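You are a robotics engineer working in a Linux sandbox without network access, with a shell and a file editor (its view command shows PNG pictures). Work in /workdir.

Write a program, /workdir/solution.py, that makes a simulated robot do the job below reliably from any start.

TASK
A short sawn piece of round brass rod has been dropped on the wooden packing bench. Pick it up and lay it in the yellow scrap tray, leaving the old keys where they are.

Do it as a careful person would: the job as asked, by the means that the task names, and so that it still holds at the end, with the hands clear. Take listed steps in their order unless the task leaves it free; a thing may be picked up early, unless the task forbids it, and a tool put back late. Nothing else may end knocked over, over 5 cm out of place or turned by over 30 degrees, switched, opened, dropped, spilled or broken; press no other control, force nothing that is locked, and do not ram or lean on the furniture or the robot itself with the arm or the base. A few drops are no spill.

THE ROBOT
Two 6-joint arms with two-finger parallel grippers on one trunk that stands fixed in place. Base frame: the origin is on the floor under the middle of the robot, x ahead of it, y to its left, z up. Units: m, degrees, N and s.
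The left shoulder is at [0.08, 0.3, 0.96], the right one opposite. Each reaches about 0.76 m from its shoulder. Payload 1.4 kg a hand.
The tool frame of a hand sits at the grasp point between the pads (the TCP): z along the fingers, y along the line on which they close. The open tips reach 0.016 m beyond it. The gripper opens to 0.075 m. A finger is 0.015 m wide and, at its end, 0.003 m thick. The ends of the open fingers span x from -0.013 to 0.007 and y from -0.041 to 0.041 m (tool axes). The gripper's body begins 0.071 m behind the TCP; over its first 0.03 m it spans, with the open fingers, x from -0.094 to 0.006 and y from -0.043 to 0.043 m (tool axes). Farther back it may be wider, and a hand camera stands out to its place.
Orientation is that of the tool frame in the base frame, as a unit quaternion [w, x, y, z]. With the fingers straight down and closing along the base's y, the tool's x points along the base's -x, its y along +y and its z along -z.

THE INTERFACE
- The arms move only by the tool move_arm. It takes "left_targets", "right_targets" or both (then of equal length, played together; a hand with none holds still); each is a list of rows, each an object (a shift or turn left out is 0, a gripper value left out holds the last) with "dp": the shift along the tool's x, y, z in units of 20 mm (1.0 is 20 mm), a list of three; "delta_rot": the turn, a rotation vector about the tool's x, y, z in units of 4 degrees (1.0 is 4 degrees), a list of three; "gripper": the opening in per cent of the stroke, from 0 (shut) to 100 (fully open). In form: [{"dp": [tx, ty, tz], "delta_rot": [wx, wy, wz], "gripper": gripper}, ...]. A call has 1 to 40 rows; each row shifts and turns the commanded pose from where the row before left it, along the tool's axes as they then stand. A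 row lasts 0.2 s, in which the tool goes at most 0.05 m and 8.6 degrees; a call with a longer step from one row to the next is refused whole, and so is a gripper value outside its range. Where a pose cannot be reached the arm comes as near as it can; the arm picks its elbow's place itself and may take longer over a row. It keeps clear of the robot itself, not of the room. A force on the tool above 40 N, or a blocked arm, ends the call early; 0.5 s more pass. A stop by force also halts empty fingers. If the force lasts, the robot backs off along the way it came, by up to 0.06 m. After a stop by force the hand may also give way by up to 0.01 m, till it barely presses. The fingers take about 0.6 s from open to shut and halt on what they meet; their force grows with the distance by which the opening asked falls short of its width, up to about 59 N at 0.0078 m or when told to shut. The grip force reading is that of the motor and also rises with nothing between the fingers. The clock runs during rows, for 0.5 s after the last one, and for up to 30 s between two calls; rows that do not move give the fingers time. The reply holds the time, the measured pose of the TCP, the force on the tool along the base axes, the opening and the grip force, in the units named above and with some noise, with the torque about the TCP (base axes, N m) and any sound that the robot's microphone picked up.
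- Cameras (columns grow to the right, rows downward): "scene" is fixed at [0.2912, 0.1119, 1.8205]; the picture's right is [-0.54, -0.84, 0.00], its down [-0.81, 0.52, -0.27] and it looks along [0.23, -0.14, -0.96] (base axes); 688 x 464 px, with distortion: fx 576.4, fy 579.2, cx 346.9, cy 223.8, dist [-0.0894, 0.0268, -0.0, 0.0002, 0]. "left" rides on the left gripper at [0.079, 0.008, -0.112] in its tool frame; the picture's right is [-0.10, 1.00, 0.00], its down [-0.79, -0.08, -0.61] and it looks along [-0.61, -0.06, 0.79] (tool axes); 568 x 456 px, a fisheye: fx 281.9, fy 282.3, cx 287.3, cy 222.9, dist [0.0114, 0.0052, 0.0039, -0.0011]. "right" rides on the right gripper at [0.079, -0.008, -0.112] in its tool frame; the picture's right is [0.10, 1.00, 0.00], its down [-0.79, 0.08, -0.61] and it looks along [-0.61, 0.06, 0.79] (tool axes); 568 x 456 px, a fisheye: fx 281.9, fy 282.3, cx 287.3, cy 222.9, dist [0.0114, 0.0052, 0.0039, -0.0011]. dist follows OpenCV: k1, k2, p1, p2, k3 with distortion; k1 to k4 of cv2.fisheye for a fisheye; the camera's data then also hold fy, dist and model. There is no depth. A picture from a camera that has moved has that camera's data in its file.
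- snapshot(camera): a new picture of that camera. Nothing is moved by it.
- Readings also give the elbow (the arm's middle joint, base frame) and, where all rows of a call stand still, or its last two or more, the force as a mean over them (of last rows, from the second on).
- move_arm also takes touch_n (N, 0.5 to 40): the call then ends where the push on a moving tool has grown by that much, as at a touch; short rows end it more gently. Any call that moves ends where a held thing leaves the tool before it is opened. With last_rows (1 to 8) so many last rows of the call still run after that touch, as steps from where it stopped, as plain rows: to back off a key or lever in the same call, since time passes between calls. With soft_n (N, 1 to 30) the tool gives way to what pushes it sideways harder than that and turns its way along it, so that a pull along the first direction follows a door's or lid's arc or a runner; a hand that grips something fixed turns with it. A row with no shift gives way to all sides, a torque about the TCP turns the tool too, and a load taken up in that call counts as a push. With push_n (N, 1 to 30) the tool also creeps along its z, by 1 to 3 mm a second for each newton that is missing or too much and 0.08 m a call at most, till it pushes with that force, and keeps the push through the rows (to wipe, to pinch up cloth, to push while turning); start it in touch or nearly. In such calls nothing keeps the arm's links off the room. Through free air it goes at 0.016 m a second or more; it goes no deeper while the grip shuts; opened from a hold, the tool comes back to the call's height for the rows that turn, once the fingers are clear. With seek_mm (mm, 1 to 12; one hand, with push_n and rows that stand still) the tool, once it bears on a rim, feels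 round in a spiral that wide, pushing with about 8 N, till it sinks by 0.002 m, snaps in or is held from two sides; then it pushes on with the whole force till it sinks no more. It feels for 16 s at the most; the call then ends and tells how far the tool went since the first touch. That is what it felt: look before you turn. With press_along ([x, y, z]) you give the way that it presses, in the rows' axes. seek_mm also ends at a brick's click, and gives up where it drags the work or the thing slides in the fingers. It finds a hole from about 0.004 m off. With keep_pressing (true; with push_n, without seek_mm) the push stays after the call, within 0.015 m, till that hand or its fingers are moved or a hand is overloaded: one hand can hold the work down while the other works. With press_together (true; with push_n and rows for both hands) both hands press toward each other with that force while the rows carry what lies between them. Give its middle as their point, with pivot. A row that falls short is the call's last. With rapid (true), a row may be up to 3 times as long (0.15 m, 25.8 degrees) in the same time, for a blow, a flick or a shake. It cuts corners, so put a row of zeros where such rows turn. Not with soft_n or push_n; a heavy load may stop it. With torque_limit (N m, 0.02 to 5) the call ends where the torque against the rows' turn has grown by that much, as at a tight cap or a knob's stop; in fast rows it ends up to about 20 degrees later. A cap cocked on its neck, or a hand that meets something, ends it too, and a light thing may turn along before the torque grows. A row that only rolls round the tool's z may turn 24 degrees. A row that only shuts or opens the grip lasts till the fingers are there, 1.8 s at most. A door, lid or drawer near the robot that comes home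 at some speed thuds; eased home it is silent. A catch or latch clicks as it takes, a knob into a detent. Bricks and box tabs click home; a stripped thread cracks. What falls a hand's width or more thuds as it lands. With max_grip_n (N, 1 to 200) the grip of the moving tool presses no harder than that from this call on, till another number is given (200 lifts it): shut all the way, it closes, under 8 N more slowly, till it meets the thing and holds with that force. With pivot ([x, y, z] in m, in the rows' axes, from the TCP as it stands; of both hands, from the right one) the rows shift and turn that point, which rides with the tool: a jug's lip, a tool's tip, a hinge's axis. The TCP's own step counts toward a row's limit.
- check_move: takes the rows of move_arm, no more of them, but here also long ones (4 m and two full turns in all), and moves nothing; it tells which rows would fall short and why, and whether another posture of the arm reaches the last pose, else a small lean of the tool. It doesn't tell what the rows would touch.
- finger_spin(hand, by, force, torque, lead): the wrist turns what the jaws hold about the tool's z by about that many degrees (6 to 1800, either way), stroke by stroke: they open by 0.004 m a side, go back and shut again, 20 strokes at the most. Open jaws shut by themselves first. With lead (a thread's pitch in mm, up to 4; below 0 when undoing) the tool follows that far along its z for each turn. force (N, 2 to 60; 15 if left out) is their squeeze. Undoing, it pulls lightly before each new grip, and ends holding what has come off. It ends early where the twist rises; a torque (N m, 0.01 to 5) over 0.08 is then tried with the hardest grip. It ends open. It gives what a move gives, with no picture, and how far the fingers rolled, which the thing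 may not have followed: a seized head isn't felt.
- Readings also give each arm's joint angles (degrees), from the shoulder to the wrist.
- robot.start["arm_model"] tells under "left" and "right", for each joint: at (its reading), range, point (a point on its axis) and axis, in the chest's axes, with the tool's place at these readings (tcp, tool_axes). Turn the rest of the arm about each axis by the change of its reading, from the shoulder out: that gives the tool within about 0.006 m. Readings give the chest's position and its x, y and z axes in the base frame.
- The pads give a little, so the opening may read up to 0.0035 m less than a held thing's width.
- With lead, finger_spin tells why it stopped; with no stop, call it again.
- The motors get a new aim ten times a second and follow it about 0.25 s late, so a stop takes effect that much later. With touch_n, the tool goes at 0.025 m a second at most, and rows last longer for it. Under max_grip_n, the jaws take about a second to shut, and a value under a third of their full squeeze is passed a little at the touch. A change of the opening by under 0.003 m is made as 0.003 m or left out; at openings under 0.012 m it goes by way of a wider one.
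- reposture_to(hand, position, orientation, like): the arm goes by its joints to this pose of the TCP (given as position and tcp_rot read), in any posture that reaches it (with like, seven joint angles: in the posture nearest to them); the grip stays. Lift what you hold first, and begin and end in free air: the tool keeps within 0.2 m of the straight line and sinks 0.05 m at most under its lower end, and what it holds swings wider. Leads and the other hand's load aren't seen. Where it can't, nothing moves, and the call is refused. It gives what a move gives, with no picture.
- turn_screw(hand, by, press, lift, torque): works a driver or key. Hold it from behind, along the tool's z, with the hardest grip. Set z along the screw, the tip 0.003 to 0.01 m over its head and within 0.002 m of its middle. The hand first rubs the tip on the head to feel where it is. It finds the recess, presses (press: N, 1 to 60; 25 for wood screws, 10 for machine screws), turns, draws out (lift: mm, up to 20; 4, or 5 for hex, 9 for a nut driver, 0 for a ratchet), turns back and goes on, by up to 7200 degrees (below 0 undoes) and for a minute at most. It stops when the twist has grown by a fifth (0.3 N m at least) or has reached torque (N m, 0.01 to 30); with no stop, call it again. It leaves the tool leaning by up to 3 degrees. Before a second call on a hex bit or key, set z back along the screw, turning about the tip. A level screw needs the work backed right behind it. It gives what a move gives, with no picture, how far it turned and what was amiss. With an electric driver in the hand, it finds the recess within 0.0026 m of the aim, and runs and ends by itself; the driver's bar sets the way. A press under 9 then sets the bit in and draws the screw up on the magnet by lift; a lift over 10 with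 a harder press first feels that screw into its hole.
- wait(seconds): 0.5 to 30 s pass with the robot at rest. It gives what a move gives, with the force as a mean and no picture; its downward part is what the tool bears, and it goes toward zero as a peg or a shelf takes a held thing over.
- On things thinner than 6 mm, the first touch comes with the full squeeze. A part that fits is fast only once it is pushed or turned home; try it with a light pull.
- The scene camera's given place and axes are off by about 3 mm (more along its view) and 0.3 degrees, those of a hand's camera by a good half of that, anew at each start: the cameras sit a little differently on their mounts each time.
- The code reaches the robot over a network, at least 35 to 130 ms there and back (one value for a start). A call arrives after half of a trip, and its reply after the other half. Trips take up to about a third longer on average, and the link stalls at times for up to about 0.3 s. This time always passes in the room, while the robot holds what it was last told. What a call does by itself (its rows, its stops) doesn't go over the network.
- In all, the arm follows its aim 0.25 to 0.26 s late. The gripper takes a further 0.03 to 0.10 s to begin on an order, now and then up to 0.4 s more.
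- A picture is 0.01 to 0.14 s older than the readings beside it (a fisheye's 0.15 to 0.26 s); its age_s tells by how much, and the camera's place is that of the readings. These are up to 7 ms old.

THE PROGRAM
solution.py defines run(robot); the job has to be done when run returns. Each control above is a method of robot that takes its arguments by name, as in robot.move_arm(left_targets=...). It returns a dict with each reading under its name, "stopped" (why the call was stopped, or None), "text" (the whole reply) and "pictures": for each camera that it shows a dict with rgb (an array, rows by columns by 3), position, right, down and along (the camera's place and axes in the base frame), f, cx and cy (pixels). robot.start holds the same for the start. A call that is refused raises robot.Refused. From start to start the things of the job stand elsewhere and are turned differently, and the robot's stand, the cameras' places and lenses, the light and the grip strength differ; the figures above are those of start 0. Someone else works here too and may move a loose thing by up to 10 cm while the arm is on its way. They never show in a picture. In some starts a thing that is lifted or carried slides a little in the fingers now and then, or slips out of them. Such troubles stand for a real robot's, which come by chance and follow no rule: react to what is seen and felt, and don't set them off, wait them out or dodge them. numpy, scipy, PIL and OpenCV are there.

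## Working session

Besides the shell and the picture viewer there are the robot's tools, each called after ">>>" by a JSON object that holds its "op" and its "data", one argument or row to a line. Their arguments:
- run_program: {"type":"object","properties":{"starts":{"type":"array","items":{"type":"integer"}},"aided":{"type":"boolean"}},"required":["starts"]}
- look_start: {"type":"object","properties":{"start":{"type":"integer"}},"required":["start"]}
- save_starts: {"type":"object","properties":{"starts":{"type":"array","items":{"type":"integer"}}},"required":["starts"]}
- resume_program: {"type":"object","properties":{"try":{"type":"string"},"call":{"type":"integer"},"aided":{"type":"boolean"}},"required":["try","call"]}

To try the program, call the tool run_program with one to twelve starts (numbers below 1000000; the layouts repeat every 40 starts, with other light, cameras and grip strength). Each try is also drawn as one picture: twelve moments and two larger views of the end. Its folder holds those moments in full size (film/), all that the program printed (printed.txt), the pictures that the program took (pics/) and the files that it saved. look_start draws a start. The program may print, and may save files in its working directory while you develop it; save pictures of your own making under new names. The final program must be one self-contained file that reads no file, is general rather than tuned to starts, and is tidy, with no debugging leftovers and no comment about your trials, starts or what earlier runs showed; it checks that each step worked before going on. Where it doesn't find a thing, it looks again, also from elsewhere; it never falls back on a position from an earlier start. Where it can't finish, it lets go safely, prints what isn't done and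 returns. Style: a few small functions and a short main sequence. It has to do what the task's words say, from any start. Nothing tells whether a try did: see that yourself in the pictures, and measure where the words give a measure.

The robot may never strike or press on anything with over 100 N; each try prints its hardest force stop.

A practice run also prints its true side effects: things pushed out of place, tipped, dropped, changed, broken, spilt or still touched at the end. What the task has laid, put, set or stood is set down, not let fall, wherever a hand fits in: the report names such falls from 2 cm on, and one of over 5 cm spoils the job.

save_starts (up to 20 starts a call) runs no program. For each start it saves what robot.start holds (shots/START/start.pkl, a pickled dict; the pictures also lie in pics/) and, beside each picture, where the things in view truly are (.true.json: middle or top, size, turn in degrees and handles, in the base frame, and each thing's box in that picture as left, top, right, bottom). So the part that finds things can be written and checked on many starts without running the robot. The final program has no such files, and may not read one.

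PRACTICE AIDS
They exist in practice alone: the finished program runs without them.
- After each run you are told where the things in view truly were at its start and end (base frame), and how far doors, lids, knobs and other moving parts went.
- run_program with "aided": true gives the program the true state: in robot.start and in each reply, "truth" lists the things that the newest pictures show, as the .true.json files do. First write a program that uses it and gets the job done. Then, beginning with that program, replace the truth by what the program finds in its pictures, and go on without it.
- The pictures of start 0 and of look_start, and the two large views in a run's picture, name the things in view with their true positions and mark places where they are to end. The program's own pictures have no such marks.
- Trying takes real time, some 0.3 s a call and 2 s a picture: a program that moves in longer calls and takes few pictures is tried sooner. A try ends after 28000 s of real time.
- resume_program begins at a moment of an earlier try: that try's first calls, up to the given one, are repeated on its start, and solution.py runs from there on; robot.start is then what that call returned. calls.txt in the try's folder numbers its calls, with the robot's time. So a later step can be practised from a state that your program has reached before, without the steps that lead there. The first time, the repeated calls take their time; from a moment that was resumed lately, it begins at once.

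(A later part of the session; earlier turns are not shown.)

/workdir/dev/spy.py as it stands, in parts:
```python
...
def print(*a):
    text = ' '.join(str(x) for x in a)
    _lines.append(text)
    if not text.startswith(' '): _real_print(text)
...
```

View /workdir/runs/013_start22/film.png

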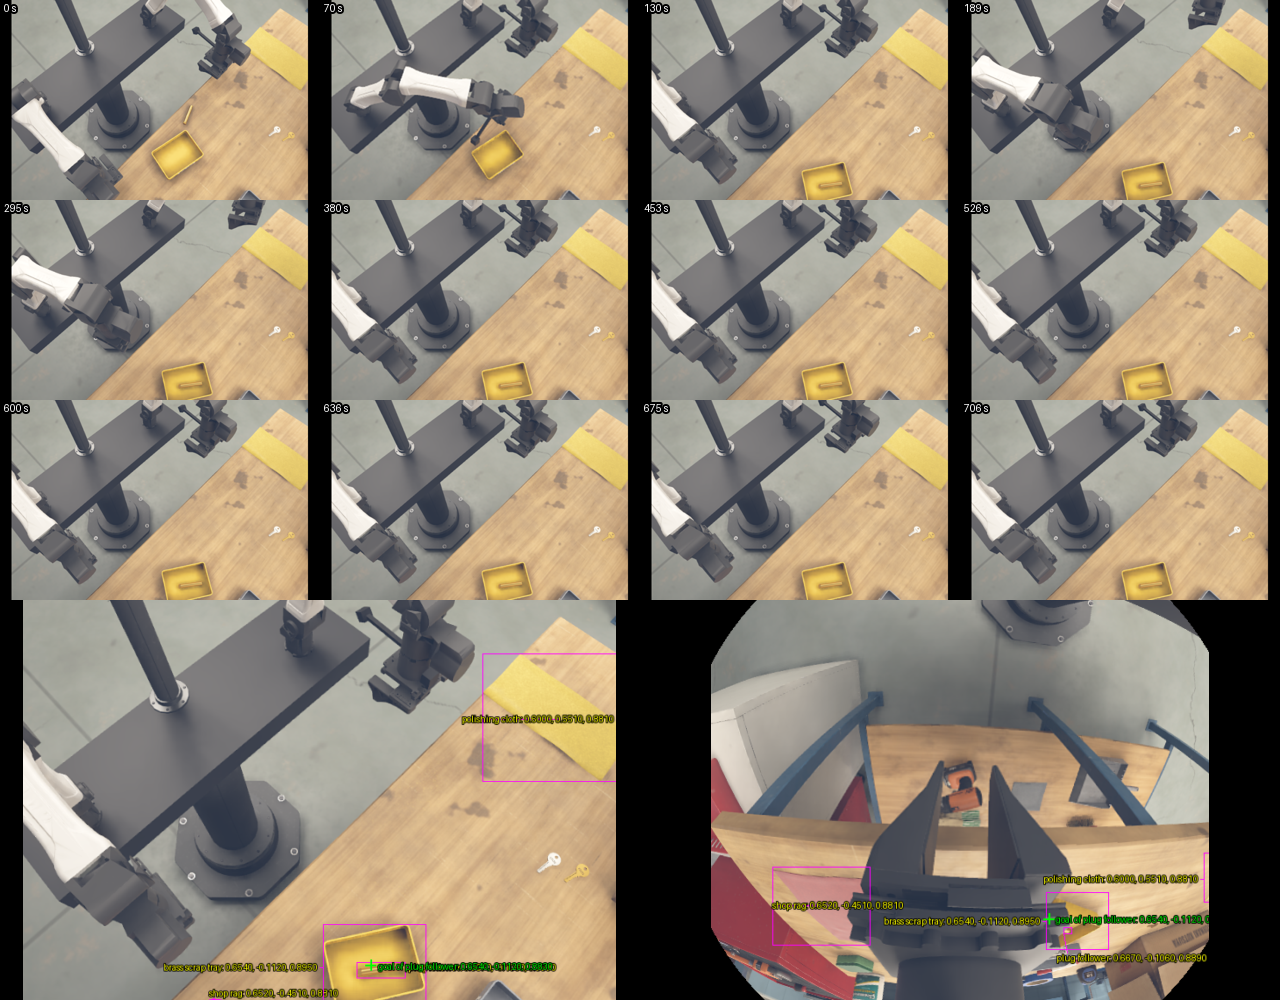

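```bash
cd /workdir && head -8 runs/013_start22/calls.txt | cut -c1-400; python3 - <<'EOF'
import pickle
L=pickle.load(open('runs/013_start22/log.pkl','rb'))
for k in (0,1,4):
    print(L[k][3]['text'][:1500]); print(list(L[k][3].keys())); print('-----')
s=pickle.load(open('shots/0/start.pkl','rb'))
print(s['arm_model']['left'])
EOF
```

```text
1 2.4 s move_arm
2 4.8 s move_arm
3 4.8 s snapshot
4 9.8 s move_arm
5 12.6 s move_arm
6 12.7 s snapshot
7 12.8 s snapshot
8 12.8 s snapshot
t: 4.8
left_position: [0.321, 0.3006, 0.9792]
left_tcp_rot: [-0.002, -0.002, 1.0, -0.001]
left_wrist_force: [4.2, 0.1, 2.3]
left_wrist_torque: [-0.01, 0.04, -0.01]
left_gripper_width: 0.075
left_gripper_force: 0.1
left_joint angles: [-0.3, 7.4, 0.0, 97.0, 75.9, 89.9, 0.0]
left_elbow: [0.1141, 0.3, 1.2219]
right_position: [0.3205, -0.3026, 0.9802]
right_tcp_rot: [-0.004, 0.003, 1.0, -0.002]
right_wrist_force: [3.2, 0.8, 1.9]
right_wrist_torque: [-0.04, 0.05, -0.02]
right_gripper_width: 0.075
right_gripper_force: 0.1
right_joint angles: [-0.4, 7.4, 0.0, 96.7, 76.3, 90.2, -0.1]
right_elbow: [0.1139, -0.3001, 1.222]
right joints allow a turn about the tool's z of: [120.0, -120.0]
chest position: [-0.0001, 0.0001, 0.96]
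chest axes: [[1.0, 0.0, 0.0], [0.0, 1.0, 0.0], [0.0, 0.0, 1.0]]
['stopped', 'text', 't', 'left_position', 'left_tcp_rot', 'left_wrist_force', 'left_wrist_torque', 'left_gripper_width', 'left_gripper_force', 'left_joint angles', 'left_elbow', 'right_position', 'right_tcp_rot', 'right_wrist_force', 'right_wrist_torque', 'right_gripper_width', 'right_gripper_force', 'right_joint angles', 'right_elbow', "right joints allow a turn about the tool's z of", 'chest position', 'chest axes', 'truth', 'pictures']
-----
t: 12.6
left_position: [0.3981, 0.1786, 1.0519]
left_tcp_rot: [0.09, 0.168, 0.982, -0.015]
left_wrist_force: [-5.1, 1.7, -4.1]
left_wrist_torque: [-0.03, 0.0, 0.03]
left_gripper_width: 0.075
left_gripper_force: 0.1
left_joint angles: [19.7, 23.5, 0.0, 58.4, 87.7, 90.0, 0.3]
left_elbow: [0.1778, 0.258, 1.2022]
right_position: [0.3991, -0.4252, 1.0508]
right_tcp_rot: [0.093, 0.176, 0.98, -0.018]
right_wrist_force: [-5.5, 2.1, -5.0]
right_wrist_torque: [-0.04, -0.11, 0.03]
right_gripper_width: 0.075
right_gripper_force: 0.0
right_joint angles: [-20.2, 23.3, 0.0, 58.9, 86.9, 90.2, 0.1]
right_elbow: [0.177, -0.3431, 1.2023]
right hand out of reach, approached as far as the arm can: row 11 (row 11: joint 4 at its end (1 is at the shoulder); short by 0.009 m and 0.0 degrees)
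right joints allow a turn about the tool's z of: [120.0, -120.0]
chest position: [-0.0001, 0.0001, 0.96]
chest axes: [[1.0, 0.0, 0.0], [0.0, 1.0, 0.0], [0.0, 0.0, 1.0]]
['stopped', 'text', 't', 'left_position', 'left_tcp_rot', 'left_wrist_force', 'left_wrist_torque', 'left_gripper_width', 'left_gripper_force', 'left_joint angles', 'left_elbow', 'right_position', 'right_tcp_rot', 'right_wrist_force', 'right_wrist_torque', 'right_gripper_width', 'right_gripper_force', 'right_joint angles', 'right_elbow', 'right hand out of reach, approached as far as the arm can', "right joints allow a turn about the tool's z of", 'chest position', 'chest axes', 'truth', 'pictures']
-----
t: 32.7
left_position: [0.3961, 0.4244, 1.0509]
left_tcp_rot: [0.091, -0.172, 0.981, 0.018]
left_wrist_force: [-4.6, -1.8, -4.2]
left_wrist_torque: [-0.01, -0.02, 0.01]
left_gripper_width: 0.075
left_gripper_force: 0.1
left_joint angles: [-20.2, 22.8, 0.0, 59.6, 86.9, 90.1, -0.3]
left_elbow: [0.1749, 0.3419, 1.2032]
right_position: [0.3973, -0.1803, 1.0518]
right_tcp_rot: [0.091, -0.167, 0.982, 0.015]
right_wrist_force: [-4.0, -1.8, -4.4]
right_wrist_torque: [0.03, -0.09, -0.02]
right_gripper_width: 0.075
right_gripper_force: 0.0
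right_joint angles: [19.6, 22.8, 0.0, 59.4, 87.2, 90.2, 0.3]
right_elbow: [0.1749, -0.2591, 1.2029]
right joints allow a turn about the tool's z of: [120.0, -120.0]
chest position: [-0.0001, 0.0001, 0.96]
chest axes: [[1.0, 0.0, 0.0], [0.0, 1.0, 0.0], [0.0, 0.0, 1.0]]
['stopped', 'text', 't', 'left_position', 'left_tcp_rot', 'left_wrist_force', 'left_wrist_torque', 'left_gripper_width', 'left_gripper_force', 'left_joint angles', 'left_elbow', 'right_position', 'right_tcp_rot', 'right_wrist_force', 'right_wrist_torque', 'right_gripper_width', 'right_gripper_force', 'right_joint angles', 'right_elbow', "right joints allow a turn about the tool's z of", 'chest position', 'chest axes', 'truth', 'pictures']
-----
{'at': [-0.29, 26.65, 0.0, 93.25, 59.94, 90.39, -0.23], 'range': [[-148.0, 173.0], [-88.0, 118.0], [0.0, 0.0], [2.0, 175.0], [-88.0, 88.0], [2.0, 178.0], [-118.0, 118.0]], 'point': [[0.06, 0.3, -0.0409], [0.08, 0.3001, 0.0], [0.08, 0.3001, 0.0], [0.1984, 0.3007, 0.236], [0.4407, 0.3019, 0.1658], [0.4804, 0.3022, 0.0919], [0.441, 0.3022, 0.0565]], 'axis': [[0.0, 0.0, -1.0], [-0.0051, 1.0, 0.0], [0.0, 0.0, 0.0], [-0.0051, 1.0, 0.0], [-0.0051, 1.0, 0.0], [1.0, 0.0051, 0.0028], [-0.0027, -0.0068, 1.0]], 'slides': [False, False, False, False, False, False, False], 'tcp': [0.3974, 0.303, -0.0746], 'tool_axes': [[-1.0, -0.0011, -0.0027], [-0.0011, 1.0, 0.0068], [0.0027, 0.0068, -1.0]]}
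```

```bash
cd /workdir && ls && ls dev runs && wc -l dev/main.py && sed -n 1,330p dev/main.py
```

```text
dev
pics
runs
shots
solution.py
start0
dev:
base.py
cam.py
e5.py
e6.py
ed.py
exp.py
exp2.py
ik.py
intray.pkl
kin.py
main.py
main_v10.py
mc.py
reg.py
see.py
spy.py
t1.py
t10.py
t11.py
t12.py
t13.py
t14.py
t15.py
t2.py
t3.py
t4.py
t5.py
t6.py
t7.py
t8.py
t9.py
tab.py
v1.py
v2.py
v3.py
v4.py
v5.py

runs:
003_start0
004_start0
005_start11
006_start5
007_start5
007_start6
008_start1
008_start5
009_start10
009_start14
009_start2
009_start9
010_start13
010_start17
010_start27
010_start29
010_start39
010_start9
011_start0
011_start14
011_start15
011_start18
011_start21
011_start26
011_start28
011_start3
011_start31
011_start36
011_start37
011_start5
012_start45
012_start5
012_start85
013_start21
013_start22
013_start24
013_start4
013_start5
594 dev/main.py
"""Pick the brass rod off the bench and lay it in the yellow scrap tray.

Each round looks at the bench and does one thing: it carries the rod to the tray, or to
a clear spot where the other arm can take over, or draws it nearer if it is out of reach.

A pose is [x, y, z, heading, tilt, lean] in m and degrees. The fingers close across the
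heading; tilt swings their tips toward the heading, lean swings them to its left.
"""
from collections import namedtuple

import cv2
import numpy as np
from scipy.interpolate import RegularGridInterpolator
from scipy.spatial.transform import Rotation

BENCH = 0.88                    # height of the bench top
ROD_LENGTH, ROD_RADIUS = 0.08, 0.006
TRAY_SIZE, TRAY_RIM = np.array([0.15, 0.11]), 0.03
STROKE = 0.075                  # the gripper's full opening
REACH = 0.508                   # shoulder to wrist, with the elbow still a little bent
CARRY = 0.06                    # height at which the rod travels
PRESS = 0.022                   # how far the aim runs ahead of a sinking hand
ROUNDS = 16
UP = np.array([0, 0, 1.0, 0, 0, 0])
FINGERS_DOWN = np.diag([-1.0, 1.0, -1.0])
CELL = 0.002                    # pictures are laid flat on a grid of this pitch
GRID = np.stack(np.meshgrid(np.arange(0.15, 0.95, CELL), np.arange(-0.8, 0.8, CELL), indexing="ij"), -1)

Thing = namedtuple("Thing", "xy heading")
Scene = namedtuple("Scene", "rod tray room")
Grip = namedtuple("Grip", "cost hand pose offset opening")


class Setback(Exception):
    """A step did not work; the next round begins with a new look."""


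# ---------------------------------------------------------------- geometry

def direction(degrees):
    return np.stack([np.cos(np.radians(degrees)), np.sin(np.radians(degrees))], -1)


def bearing(vector):
    return np.degrees(np.arctan2(vector[..., 1], vector[..., 0]))


def length(vector):
    return np.linalg.norm(vector, axis=-1)


def line_angle(degrees):
    """The same line's angle within -90 to 90 degrees."""
    return (degrees + 90) % 180 - 90


def beyond_outline(thing, xy, size=TRAY_SIZE):
    """How far points lie outside a thing's oblong outline; below 0 inside it."""
    local = (xy - thing.xy) @ direction(thing.heading + np.array([0, 90])).T
    beyond = abs(local) - np.divide(size, 2)
    return np.maximum(beyond[..., 0], beyond[..., 1])


def ends(rod):
    return rod.xy + np.outer([-0.5, 0.5], ROD_LENGTH * direction(rod.heading))


def orientation(pose):
    angles = pose[..., [3, 5, 4]] * [1, 1, -1]
    return Rotation.from_euler("ZXY", angles, degrees=True).as_matrix() @ FINGERS_DOWN


def level(distance, heading):
    """A level shift of a pose."""
    return distance * direction(heading) @ np.eye(2, 6)


def at_height(pose, z):
    return pose + (z - pose[2]) * UP


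def combinations(*values):
    return [column.ravel() for column in np.meshgrid(*values, indexing="ij")]


# ---------------------------------------------------------------- seeing

def top_view(picture, height):
    """The picture laid flat at a height over the bench; NaN where it shows nothing."""
    points = np.dstack([GRID, np.full(GRID.shape[:2], BENCH + height)]) - picture["position"]
    x, y, z = (points @ picture[axis] for axis in ("right", "down", "along"))
    k, off_axis = picture["dist"], np.hypot(x, y) + 1e-9
    if picture["model"] == "fisheye":
        angle = np.arctan2(off_axis, z)
        radius = angle * np.polyval([k[3], k[2], k[1], k[0], 1], angle ** 2)
    else:
        slope = off_axis / z
        radius = slope * np.polyval([k[4], k[1], k[0], 1], slope ** 2)
    column = picture["cx"] + picture["f"] * radius * x / off_axis
    row = picture["cy"] + picture["fy"] * radius * y / off_axis
    rgb = cv2.GaussianBlur(np.float32(picture["rgb"]), (0, 0), 0.7)
    return cv2.remap(rgb, np.float32(column), np.float32(row), cv2.INTER_LINEAR, borderValue=(np.nan,) * 3)


def yellowness(picture, height, focus=None):
    """Map of how much yellower than the bench's wood each place is, whatever the light."""
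    red, green, blue = np.log(top_view(picture, height) + 8).transpose(2, 0, 1)
    if focus is None:
        sample = (abs(length(GRID) - 0.7) < 0.15) & (abs(bearing(GRID)) < 50)
    else:
        sample = length(GRID - focus) < 0.1
    low, high = np.nanpercentile((red - blue)[sample], [45, 75])
    wood = sample & (red - blue >= low) & (red - blue <= high)
    return green - blue - np.median((green - blue)[wood])


def fine_detail(picture, height):
    """Map of how much each place differs from its close surroundings, in any colour."""
    shades = np.log(top_view(picture, height) + 8)
    return 2 * abs(shades - cv2.GaussianBlur(shades, (0, 0), 1.5)).max(-1)


def shifted(image, offset):
    """A map's value at every place plus an offset."""
    return np.roll(image, tuple(-np.round(offset / CELL).astype(int)), (0, 1))


def find_bar(contrast, allowed, span=ROD_LENGTH, headings=range(0, 180, 5)):
    """The rod-wide ridge that stands out over the whole span (a key is too short), or None."""
    levelled = np.clip(np.nan_to_num(contrast), -0.02, 0.15)
    without_glints = cv2.morphologyEx(levelled, cv2.MORPH_CLOSE, np.ones((3, 3)))
    smooth = cv2.GaussianBlur(without_glints, (0, 0), 1)
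    best, best_score = None, 0.045
    for heading in headings:
        along, aside = direction(heading), 0.013 * direction(heading + 90)
        ridge = smooth - np.maximum(shifted(smooth, aside), shifted(smooth, -aside))
        piece = sum(shifted(ridge, step * along) for step in (-0.003, 0, 0.003)) / 3
        pieces = [shifted(piece, step * span * along) for step in np.linspace(-0.41, 0.41, 5)]
        score = np.min(pieces, 0) * allowed
        if score.max() > best_score:
            peak = GRID.reshape(-1, 2)[score.argmax()]
            crest = (score > 0.7 * score.max()) & (length(GRID - peak) < span / 2)
            best, best_score = Thing(GRID[crest].mean(0), heading), score.max()
    find_bar.score = best_score
    return best


def find_tray(picture, last=None):
    """The yellow patch with the tray's outline. Given its last place, a hand may hide most of it."""
    yellow = yellowness(picture, TRAY_RIM / 2)
    evidence = np.float32(yellow > 0.22) - np.float32(abs(yellow) < 0.08)
    spill = np.float32((yellow > 0.22) | np.isnan(yellow))
    window = GRID[:121, :121] - GRID[60, 60]
    best, best_score = None, 0.72 if last is None else -0.1
    for heading in range(0, 180, 3):
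        outside = beyond_outline(Thing(0, heading), window)
        inside, around = np.float32(outside < 0.002), np.float32(abs(outside - 0.016) < 0.01)
        score = (cv2.filter2D(evidence, -1, inside) - 2 * cv2.filter2D(spill, -1, around)) / inside.sum()
        if last is not None:
            shift = length(GRID - last.xy)
            score = score - 0.002 * abs(line_angle(heading - last.heading)) - 1.5 * shift - (shift > 0.15)
        if score.max() > best_score:
            best, best_score = Thing(GRID.reshape(-1, 2)[score.argmax()], heading), score.max()
    find_tray.score = best_score
    return best


def find_on_bench(picture, tray):
    """The rod outside the tray, where it shows as a yellowish bar away from the large yellow things."""
    yellow = yellowness(picture, ROD_RADIUS)
    large = cv2.morphologyEx(np.uint8(yellow > 0.2), cv2.MORPH_OPEN, np.ones((15, 15)))
    return find_bar(yellow, (cv2.dilate(large, np.ones((5, 5))) == 0) & (beyond_outline(tray, GRID) > 0.004))


def find_in_tray(picture, tray):
    """The rod within the rim, where it is the only thing on a smooth floor."""
    inside = beyond_outline(tray, GRID) < -0.013
    return find_bar(fine_detail(picture, TRAY_RIM) * inside, inside, 0.06)


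def bare_room(picture, rod):
    """A function that gives the distance from points to the nearest key or other thing, the rod apart."""
    yellow = cv2.medianBlur(np.nan_to_num(yellowness(picture, 0), nan=-1), 5)
    bare = (yellow > -0.15) & (yellow < 0.1) | (beyond_outline(rod, GRID, (ROD_LENGTH, 2 * ROD_RADIUS)) < 0.012)
    distance = cv2.distanceTransform(np.uint8(bare), cv2.DIST_L2, 3) * np.float64(CELL)
    return RegularGridInterpolator((GRID[:, 0, 0], GRID[0, :, 1]), distance, bounds_error=False, fill_value=0)


# ---------------------------------------------------------------- planning

def stretch(shoulder, pose):
    """The distance from shoulder to wrist, and whether the wrist's joints are within their ranges."""
    axes = orientation(pose)
    x, y, z = axes[..., 0], axes[..., 1], axes[..., 2]
    joint = pose[..., :3] - 0.1663 * z - 0.044 * x - [*shoulder, 0.96]
    outward = joint[..., :2] / length(joint[..., :2])[..., None]
    pitch = np.arctan2(-z[..., 2], (z[..., :2] * outward).sum(-1))
    yaw_axis = np.concatenate([outward * np.sin(pitch)[..., None], np.cos(pitch)[..., None]], -1)
    roll = np.degrees(np.arctan2((y * yaw_axis).sum(-1), -(x * yaw_axis).sum(-1)))
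    distance = np.hypot(length(joint[..., :2]) - 0.02 - 0.074 * np.cos(pitch), joint[..., 2] + 0.074 * np.sin(pitch))
    return distance, (abs(roll) < 110) & (np.degrees(pitch) < 98) & (distance > 0.3)


def touching(xy, heading, tilt, lean):
    """Poses with the fingertips on the bench and the axis of a rod at xy between them."""
    pose = np.column_stack([xy, 0 * heading, heading, tilt, lean])
    axes = orientation(pose)
    height = abs(axes[:, 2]) @ [0.007, 0.0085, 0.016]
    pose[:, :3] += axes[:, :, 2] * ((height - ROD_RADIUS) / axes[:, 2, 2])[:, None]
    pose[:, 2] += BENCH + ROD_RADIUS
    return pose


def hand_points(pose, opening):
    """Points on the underside of the fingers (first), the gripper's body and the camera."""
    fingers = [(0.007, side * (opening / 2 + 0.003 + 0.025 * k), 0.016 - 0.072 * k)
               for k in np.linspace(0, 1, 7) for side in (-1, 1)]
    body = [(x, y, -0.071) for x in (-0.094, 0.006) for y in (-0.043, 0.043)]
    camera = [(x, y, z) for x, z in ((0.05, -0.1), (0.091, -0.103), (0.104, -0.119)) for y in (-0.02, 0.02)]
    points = np.array(fingers + [(0, 0, 0.016)] + body + camera)
    return pose[:, None, :3] + points @ orientation(pose).transpose(0, 2, 1)


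def over(value, allowance, scale):
    """A cost that grows once a value passes its allowance."""
    return (np.maximum(value - allowance, 0) / scale) ** 2


def pose_cost(hand, pose, opening, tray):
    """The cost of stretching the arm and of bringing the hand near the bench or the tray's wall."""
    distance, allowed = stretch(hand.shoulder, pose)
    points = hand_points(pose, opening)
    height = points[..., 2] - BENCH
    outside = beyond_outline(tray, points[..., :2])
    outside[:, -10:] = np.maximum(outside[:, -10:], 0)      # only the fingers may dip into the tray
    wall_gap = np.hypot(outside, np.maximum(height - TRAY_RIM, 0)).min(1)
    bench_gap = height[:, -10:].min(1)
    cost = over(distance, 0.49, 0.012) + over(-wall_gap, -0.025, 0.008) + over(-bench_gap, -0.04, 0.012)
    return np.where(allowed & (distance < REACH) & (wall_gap > 0.004) & (bench_gap > 0.004), cost, np.inf)


def tray_goals(tray):
    """Rows of x, y, heading and cost: ways for the rod to lie in the tray, best far from its walls."""
    along, across, turn = combinations(np.arange(-3, 4) * 0.01, np.arange(-2, 3) * 0.01, np.arange(-90, 90, 10))
    xy = tray.xy + np.column_stack([along, across]) @ direction(tray.heading + np.array([0, 90]))
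    half = ROD_LENGTH / 2 * direction(tray.heading + turn)
    gap = -np.maximum(beyond_outline(tray, xy + half), beyond_outline(tray, xy - half))
    return np.column_stack([xy, tray.heading + turn, over(-gap, -0.037, 0.009)])[gap > 0.014]


def bench_goals(scene, taker):
    """The same for clear spots on the bench, best where the taker can pick the rod up with ease."""
    spots = GRID[::10, ::10].reshape(-1, 2)
    room = scene.room(spots)
    index, skew = combinations(np.flatnonzero((room > 0.05) & (beyond_outline(scene.tray, spots) > 0.05)), np.arange(-45, 46, 15))
    xy = spots[index]
    away = xy - taker.shoulder
    cost = (5 + over(length(away), 0.54, 0.04) + over(-length(away), -0.45, 0.03) + (skew / 30) ** 2
            + over(-room[index], -0.08, 0.02) + over(length(xy - scene.rod.xy), 0, 0.4))
    return np.column_stack([xy, bearing(away) + skew, cost])[cost.argsort()[:400]]


def plan_laying(hand, tilt, offset, goals, tray):
    """Cost and pose of the best way to lay a rod down whose middle lies an offset ahead of the fingers."""
    index, lean = combinations(np.arange(len(goals)), np.arange(-45, 46, 15))
    xy, heading, cost = goals[index, :2], goals[index, 2], goals[index, 3]
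    outward = bearing(xy - hand.shoulder)
    heading = outward + line_angle(heading - outward)
    pose = touching(xy - offset * direction(heading), heading, tilt + 0 * lean, lean)
    cost = cost + (lean / 35) ** 2 + pose_cost(hand, pose, 0.02, tray)
    return cost.min(), pose[cost.argmin()]


def plan_grip(hand, tilt, offset, scene):
    """The best grip with this tilt and offset. The rod may lie askew: the closing fingers turn it."""
    rod = scene.rod
    turn, lean = combinations(np.arange(-90, 91, 5), np.arange(-20, 21, 4))
    heading = bearing(rod.xy - hand.shoulder) + turn
    skew = line_angle(heading - rod.heading)
    # A leaning hand sweeps the bench with its lower finger only, so the rod has to lie on that side.
    aside = 0.025 * np.sin(np.radians(lean))[:, None] * direction(heading + 90)
    pose = touching(rod.xy - offset * direction(heading - skew) + aside, heading, tilt + 0 * lean, lean)
    # The upper fingertip must still reach down beside the rod, which lies the wider the more it is askew.
    width = 2 * ROD_RADIUS * (1 + abs(np.sin(np.radians(skew)))) / np.maximum(np.cos(np.radians(skew)), 0.1)
    upper_tip = (width + 0.003) * abs(np.sin(np.radians(lean)))
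    grips = []
    for opening, penalty in ((0.07, 0), (0.045, 2), (0.03, 4)):
        cost = penalty + (upper_tip / 0.003) ** 2 + (skew * 0.07 / opening / 25) ** 2 + (offset / 0.015) ** 2
        cost += over(-scene.room(hand_points(pose, opening)[:, :2, :2]).min(1), -0.016, 0.006)
        cost += pose_cost(hand, pose, opening, scene.tray)
        cost[(abs(skew) > 46) | (upper_tip > 0.0062)] = np.inf
        grips.append(Grip(cost.min(), hand, pose[cost.argmin()], offset, opening))
    return min(grips, key=lambda grip: grip.cost)


def all_goals(hands, scene):
    taker = min(hands, key=lambda hand: length(scene.tray.xy - hand.shoulder))
    in_tray, on_bench = tray_goals(scene.tray), bench_goals(scene, taker)
    on_bench[:, 3] += min(plan_laying(taker, tilt, 0.01, in_tray, scene.tray)[0] for tilt in (15, 30, 45))
    return np.vstack([in_tray, on_bench])


def choose_grip(hands, scene):
    """The grip that makes picking up and laying down easiest together, or None if the rod is too far."""
    goals = all_goals(hands, scene)
    grips = [plan_grip(hand, tilt, offset, scene)
             for hand in hands for tilt in (0, 10, 20, 30, 35, 40, 45) for offset in (0, 0.01, 0.02)]
    return min((grip for grip in grips if grip.cost < 10), default=None,
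               key=lambda grip: grip.cost + plan_laying(grip.hand, grip.pose[4], grip.offset, goals, scene.tray)[0])


def plan_drawing(hand, scene):
    """The best way to lay the shut fingers over the rod, or its near end, and draw it in: cost, pose and pull."""
    rod = scene.rod
    swing, side, lean, offset, overlap = combinations(
        np.arange(-40, 41, 5), [-1, 1], np.arange(32, 69, 3), np.arange(6) * 0.01, [0.012, 0.02, 0.03])
    outward = bearing(rod.xy - hand.shoulder)
    along = direction(outward + line_angle(rod.heading - outward))
    tips = rod.xy - offset[:, None] * along + overlap[:, None] * direction(outward + swing)
    pose = np.column_stack([tips, BENCH + 0.013 + 0 * side, outward + swing - 90 * side, 0 * side, lean * side])
    pose[:, :3] -= 0.016 * orientation(pose)[:, :, 2]
    pull = level(-np.clip(length(rod.xy - hand.shoulder) - 0.56, 0.06, 0.12), outward + swing)
    cost = (offset / 0.015) ** 2 + ((0.03 - overlap) / 0.008) ** 2 + (swing / 15) ** 2
    for part in (0, 0.5, 1):
        cost += pose_cost(hand, pose + part * pull, 0, scene.tray) / 6
        cost += over(-scene.room(ends(rod) + part * pull[:, None, :2]).min(1), -0.025, 0.008)
    return cost.min(), pose[cost.argmin()], pull[cost.argmin()]


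# ---------------------------------------------------------------- moving
```

```bash
cd /workdir && sed -n 330,800p dev/main.py; cat dev/spy.py; cat dev/ed.py; cat dev/mc.py
```

```text
# ---------------------------------------------------------------- moving

class Hand:
    """One arm. It keeps track of the commanded pose, since rows are steps from that."""

    def __init__(self, robot, name):
        self.robot, self.name, self.reading = robot, name, robot.start
        self.shoulder = np.array([0.06, 0.3 if name == "left" else -0.3])
        self.take_aim_from_reading()
        self.outward = bearing(self.pose[:2] - self.shoulder)
        self.last_grip = None

    def read(self, what):
        return np.array(self.reading[f"{self.name}_{what}"])

    def look(self, camera):
        return self.robot.snapshot(camera=camera)["pictures"][camera]

    def take_aim_from_reading(self):
        position, axes = self.read("position"), Rotation.from_quat(np.roll(self.read("tcp_rot"), -1)).as_matrix()
        heading, lean, tilt = Rotation.from_matrix(axes @ FINGERS_DOWN).as_euler("ZXY", degrees=True)
        self.aim, self.pose = (position, axes), np.array([*position, heading, -tilt, lean])

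    def row_to(self, pose):
        """The row that takes the aim to a pose, drawn in where the arm would come too near straight."""
        excess = max(stretch(self.shoulder, pose)[0] - REACH, 0)
        position = pose[:3] - excess * np.append(direction(bearing(pose[:2] - self.shoulder)), 0)
        (last_position, last_axes), axes = self.aim, orientation(pose)
        self.aim, self.pose = (position, axes), pose
        return {"dp": (last_axes.T @ (position - last_position) / 0.02).tolist(),
                "delta_rot": (Rotation.from_matrix(last_axes.T @ axes).as_rotvec(degrees=True) / 4).tolist()}

    def send(self, rows):
        for first in range(0, len(rows), 40):
            self.reading = self.robot.move_arm(**{f"{self.name}_targets": rows[first:first + 40]})
            if self.reading["stopped"]:
                self.take_aim_from_reading()
                raise Setback(f"the {self.name} arm was stopped ({self.reading['stopped']})")

    def move(self, *poses, step=0.025, opening=None):
        rows = []
        for pose in poses:
            way = abs(pose - self.pose)
            count = int(max(length(way[:3]) / step, way[3:].sum() / 7)) + 1
            rows += [self.row_to(between) for between in np.linspace(self.pose, pose, count + 1)[1:]]
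        if opening is not None:
            rows[0]["gripper"] = 100 * min(opening / STROKE, 1)
        self.send(rows)

    def travel(self, pose, opening=None):
        """Go to a pose by way of a height above everything on the bench."""
        self.move(at_height(self.pose, BENCH + 0.1), at_height(pose, BENCH + 0.1), pose, opening=opening)

    def park(self):
        rest = np.array([*self.shoulder + 0.26 * direction(self.outward), BENCH + 0.1, self.outward, 0, 0])
        if not np.allclose(self.pose, rest):
            self.travel(rest)

    def look_out(self, swing):
        heading = self.outward + swing
        self.travel(np.array([*self.shoulder + 0.36 * direction(heading), BENCH + 0.2, heading, 10, 0]))

    def sink(self, pose):
        """Go down at a pose until the hand stops following; returns how far over the pose that is.

        The aim never runs far ahead of the hand, so the soft joints press with a few newtons only.
        """
        self.move(pose + 0.02 * UP, step=0.01)
        before = np.inf
        while -0.025 < (height := self.read("position")[2] - pose[2]) < before - 0.002:
            self.move(pose + (height - PRESS) * UP, step=0.007)
            before = height
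        return height

    def lift(self):
        """Go up a little too far and back, which leaves the joints' friction no slack downward."""
        pose = at_height(self.pose, self.read("position")[2] + CARRY)
        self.move(pose + 0.015 * UP, pose, step=0.012)

    def shut(self):
        """Shut gently. A leaning hand sinks meanwhile, so that its lower finger stays on the bench."""
        start, opening = self.pose, min(self.read("gripper_width"), STROKE)
        self.last_grip = at_height(start, self.read("position")[2])
        sink = (opening / 2 - ROD_RADIUS) * abs(self.aim[1][2, 1])
        rows = [dict(self.row_to(start - part * sink * UP), gripper=100 * (1 - part) * opening / STROKE)
                for part in np.arange(1, 8) / 8]
        self.send(rows + [{"gripper": 0}, {}])

    def let_go(self):
        """Stop pressing down, then open."""
        self.move(at_height(self.pose, self.read("position")[2] - 0.006), step=0.008)
        self.move(self.pose, self.pose, opening=self.read("gripper_width") + 0.017)
        if self.holds_something():
            raise Setback(f"the {self.name} hand did not open")

    def holds_something(self):
        return self.read("gripper_width") > 0.002 and self.read("gripper_force") > 12

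    def check_hold(self):
        if not 0.007 < self.read("gripper_width") < 0.018:
            raise Setback(f"the rod is not in the {self.name} hand")


# ---------------------------------------------------------------- steps

def has_moved(before, after):
    return length(after.xy - before.xy) > 0.012 or abs(line_angle(after.heading - before.heading)) > 12


def sideways_error(hand, rod):
    """How far to the side of its place the hand's camera sees the rod; None if it is not there.

    Only the bearing is used: the camera's tilt is too uncertain to judge distance by.
    """
    picture = hand.look(hand.name)
    eye = np.array(picture["position"][:2])
    distance, ahead = length(rod.xy - eye), bearing(rod.xy - eye)
    aside = (GRID - eye) @ direction(ahead + 90) * distance / length(GRID - eye)
    in_line = (abs(aside) < 0.035) & (abs((GRID - eye) @ direction(ahead) / distance - 1.25) < 0.7)
    seen = find_bar(yellowness(picture, ROD_RADIUS, rod.xy), in_line, 0.055, rod.heading + np.arange(-20, 21, 5))
    if seen:
        return level(distance * np.sin(np.radians(bearing(seen.xy - eye) - ahead)), ahead + 90)


def line_up(hand, pose, opening, scene, retries):
    """Hover over a pose, make sure that nothing has moved meanwhile, and return the sideways correction.

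    On a retry the rod has been seen twice in this place, so it need not show from under the hand.
    """
    hand.travel(pose + 0.05 * UP, opening=opening)
    error = sideways_error(hand, scene.rod)
    print("   sideways", error, find_bar.score, pose)
    picture = hand.look("scene")
    if has_moved(scene.tray, find_tray(picture, scene.tray) or scene.tray):
        raise Setback("the tray has moved")
    if not retries and (error is None or has_moved(scene.rod, find_on_bench(picture, scene.tray) or scene.rod)):
        raise Setback("the rod is no longer where it was")
    return 0 if error is None else error


def draw_nearer(hands, scene, retries):
    """The fingertip is narrow and sits a little off its reading, so each retry aims and leans differently."""
    (cost, pose, pull), hand = min(((plan_drawing(hand, scene), hand) for hand in hands), key=lambda plan: plan[0][0])
    print("   draw", hand.name, cost, pose, pull, stretch(hand.shoulder, pose), retries)
    if cost == np.inf:
        raise Setback("the rod is out of reach")
    pose = pose + level((0, 0.011, -0.011)[retries % 3], pose[3])
    pose[5] += np.sign(pose[5]) * (0, -5, 4)[retries // 3 % 3]
    line_up(hand, pose, 0, scene, retries)
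    hand.sink(pose)
    hand.move(hand.pose + pull, step=0.008)


def pick_up(grip, scene, retries):
    """Grip and lift the rod; returns how much higher than planned the bench was felt."""
    hand = grip.hand
    pose = grip.pose + grip.opening / 2 * abs(np.sin(np.radians(grip.pose[5]))) * UP
    pose = pose + line_up(hand, pose, grip.opening, scene, retries)
    hand.move(pose + 0.045 * UP)
    hand.sink(pose)
    hand.shut()
    hand.check_hold()
    felt = hand.read("position")[2] - grip.pose[2]
    hand.lift()
    hand.check_hold()
    return felt


def carry(hands, grip, scene, felt):
    """Bring the rod over its goal, following the tray if that has moved; returns the pose to lay it down in."""
    hand = grip.hand
    for _ in range(3):
        cost, pose = plan_laying(hand, grip.pose[4], grip.offset, all_goals(hands, scene), scene.tray)
        print("   lay", cost, pose, "felt", felt, "rod", pose[:2] + grip.offset * direction(pose[3]), scene.tray)
        if cost == np.inf:
            break
        hand.move(pose + (felt + CARRY) * UP, step=0.02)
        hand.check_hold()
        tray = find_tray(hand.look("scene"), scene.tray) or scene.tray
        print("   tray", tray, find_tray.score)
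        if not has_moved(scene.tray, tray):
            return pose + felt * UP
        scene = scene._replace(tray=tray)
    raise Setback("there is no place within reach to lay the rod")


def lay_down(hand, pose):
    """Let go only once the rod rests. Where it comes to rest high, as on the rim, try a little beside."""
    for shift in (0, -0.02, 0.02, 0):
        place = pose + level(shift, pose[3])
        hand.move(at_height(hand.pose, pose[2] + CARRY), place + CARRY * UP, step=0.012)
        height = hand.sink(place)
        print("   height", height)
        if height < 0.02:
            break
    hand.let_go()
    hand.lift()


def clear_hands(hands):
    """Put back whatever a hand still holds, and draw both hands out of the view."""
    for hand in hands:
        if hand.holds_something():
            lay_down(hand, hand.last_grip)
        hand.park()


def views(hands):
    """Pictures of the bench: from above, then, as long as more are needed, with the hands in other places."""
    yield hands[0].look("scene")
    for swing in (-20, 20):
        for hand in hands:
            hand.look_out(swing)
        pictures = [hands[0].look(camera) for camera in ("scene", "left", "right")]
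        clear_hands(hands)
        yield from pictures


def survey(hands):
    """Find the tray and the rod. The first view of the tray is the best, so the rod is placed relative to it."""
    clear_hands(hands)
    tray = None
    for picture in views(hands):
        seen = find_tray(picture, tray)
        if seen and not tray:
            tray, overview = seen, picture
        rod = seen and (find_in_tray(picture, seen) or find_on_bench(picture, seen))
        print("   survey", rod, find_bar.score, seen)
        if rod:
            rod = Thing(rod.xy + tray.xy - seen.xy, rod.heading)
            return Scene(rod, tray, bare_room(overview, rod))
    raise Setback(f"the {'rod' if tray else 'tray'} is not to be seen")


def lies_in_tray(scene):
    return beyond_outline(scene.tray, ends(scene.rod)).max() < 0.004


def bring_on(hands, scene, retries):
    """Take the rod one stage toward the tray."""
    grip = choose_grip(hands, scene)
    if grip is None:
        draw_nearer(hands, scene, retries)
    else:
        print("   grip", grip.hand.name, round(grip.cost, 1), *grip[2:])
        felt = pick_up(grip, scene, retries)
        lay_down(grip.hand, carry(hands, grip, scene, felt))


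def run(robot):
    hands = [Hand(robot, "left"), Hand(robot, "right")]
    last_rod, retries = None, 0
    for rounds_left in range(ROUNDS, -1, -1):
        try:
            scene = survey(hands)
            if lies_in_tray(scene):
                print("Done: the rod lies in the yellow tray.")
                return
            retries = retries + 1 if last_rod and not has_moved(last_rod, scene.rod) else 0
            last_rod = scene.rod
            if rounds_left:
                bring_on(hands, scene, retries)
        except Setback as setback:
            print(f"Setback: {setback}.")
    print("Not done: the rod has not been seen lying in the yellow tray.")


import pickle, sys
np.set_printoptions(precision=4, suppress=True, linewidth=200)
_real_print = print
_lines = []
def print(*a):
    text = ' '.join(str(x) for x in a)
    _lines.append(text)
    if not text.startswith(' '): _real_print(text)
class Spy:
    def __init__(s, robot):
        s.robot, s.start, s.Refused, s.log, s.last = robot, robot.start, robot.Refused, [], robot.start
    def tr(s, r):
        o = ''
        for t in r.get('truth') or []:
            if t['name'] == 'plug follower': o += ' ROD %s y%s t%s' % (t['centre'], t['yaw'], t['tilt'])
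            if t['name'] == 'brass scrap tray' and 'centre' in t and (t['centre'], t['yaw']) != getattr(s, 'tray', None): s.tray = (t['centre'], t['yaw']); o += ' TRAY %s y%s' % (t['centre'][:2], t['yaw'])
        return o
    def move_arm(s, **k):
        r = s.last = s.robot.move_arm(**k)
        f = sys._getframe(1); hand = f.f_locals['self']; h = hand.name
        who = f.f_back.f_back.f_code.co_name + '.' + f.f_back.f_code.co_name
        e = np.round((np.array(r[h + '_position']) - hand.aim[0]) * 1e3)
        print(' %5.1f %s %-22s %s e%s F%s w%.4f g%.0f %s%s' % (r['t'], h[0], who, r[h + '_position'], e, np.round(r[h + '_wrist_force']), r[h + '_gripper_width'], r[h + '_gripper_force'], r['stopped'] or '', s.tr(r)))
        if r['stopped'] or 'sound' in r['text'].lower() or 'thud' in r['text']: print('      TEXT', r['text'][:300].replace('\n', ' / '), '...', r['text'][-200:].replace('\n', ' / '))
        return r
    def snapshot(s, camera):
        r = s.robot.snapshot(camera=camera)
        f = sys._getframe(2)
        s.log.append((f.f_code.co_name, camera, r, s.last)); print('      snap', len(s.log) - 1, camera, s.tr(r))
        return r
    def __getattr__(s, n): return getattr(s.robot, n)
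_run = run
def run(robot):
    s = Spy(robot)
    try: _run(s)
    finally:
        pickle.dump(s.log, open('log.pkl', 'wb'))
        open('log.txt', 'w').write('\n'.join(_lines) + '\n')
class Ed:
    def __init__(s,f='dev/main.py'): s.f=f; s.s=open(f).read()
    def rep(s,a,b,n=1):
        assert s.s.count(a)==n,(s.s.count(a),a)
        s.s=s.s.replace(a,b)
    def between(s,a,b,new):
        i=s.s.index(a); j=s.s.index(b,i) if b else len(s.s)
        s.s=s.s[:i]+new+s.s[j:]
    def save(s): open(s.f,'w').write(s.s)
import pickle,json,time,sys
from multiprocessing import Pool
from main import *
np.set_printoptions(precision=3,suppress=True,linewidth=200)
H=[type('H',(),dict(shoulder=np.array([.06,s]),name=n)) for s,n in((.3,'L'),(-.3,'R'))]
def chain(rod,tray,room):
    out=''
    for k in range(5):
        sc=Scene(rod,tray,room); g=choose_grip(H,sc)
        if g is None:
            (c,q,pull),h=min(((plan_drawing(h,sc),h) for h in H),key=lambda x:x[0][0]); tip=q[:3]+.016*orientation(q)[:,2]
            if c==np.inf: return False,out+' | NO DRAW r=%.3f'%min(length(rod.xy-h.shoulder) for h in H)
            out+=' | DRAW %s %.1f b%d d%.3f tip %s'%(h.name,c,q[5],stretch(h.shoulder,q)[0],np.round((tip[:2]-rod.xy)@direction(bearing(rod.xy-h.shoulder)+np.array([0,90])).T*1e3)); rod=Thing(rod.xy+.7*pull[:2],rod.heading)
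            gap=beyond_outline(tray,rod.xy+np.outer([-.04,0,.04],direction(rod.heading))).min()
            if gap<0: out+=' HITS TRAY %.0f'%(gap*1e3)
            continue
        c,q=plan_laying(g.hand,g.pose[4],g.offset,all_goals(H,sc),tray)
        if c==np.inf: return False,out+' | NO LAY'
        xy=q[:2]+g.offset*direction(q[3]); ins=beyond_outline(tray,xy)<0
        out+=' | %s %.1f a%d b%d g%d s%d w%d > %s %.1f b%d'%(g.hand.name,g.cost,g.pose[4],g.pose[5],line_angle(g.pose[3]-rod.heading),g.offset*1e3,g.opening*1e3,'T' if ins else np.round(xy,2),c,q[5])
        if ins: return True,out
        rod=Thing(xy,q[3])
    return False,out+' LOOP'
def job(i):
    p=pickle.load(open(f'shots/{i}/start.pkl','rb'))['pictures']['scene']
    tray=find_tray(p); rod=find_on_bench(p,tray); room=bare_room(p,rod); rng=np.random.default_rng(i); res=[]
    res.append((i,-1,*chain(rod,tray,room),rod,tray))
    while len(res)<1+int(sys.argv[1]):
        r=Thing(rod.xy+rng.uniform(.04,.1)*direction(rng.uniform(0,360)),rod.heading)
        gap=beyond_outline(tray,r.xy+np.outer(np.linspace(-.04,.04,5),direction(r.heading))).min()
        if gap>.02: res.append((i,gap,*chain(r,tray,room),r,tray))
    return res
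if __name__=='__main__':
    R=sum(Pool().map(job,range(40)),[])
    for i,gap,ok,out,r,t in R:
        if gap<0 or not ok or 'HITS' in out or (gap<0 and 'DRAW' in out): print(i,'gap%.0f'%(gap*1e3),r.xy,r.heading,out)
    print(sum(x[2] for x in R),len(R),'draws',sum('DRAW' in x[3] for x in R))
```

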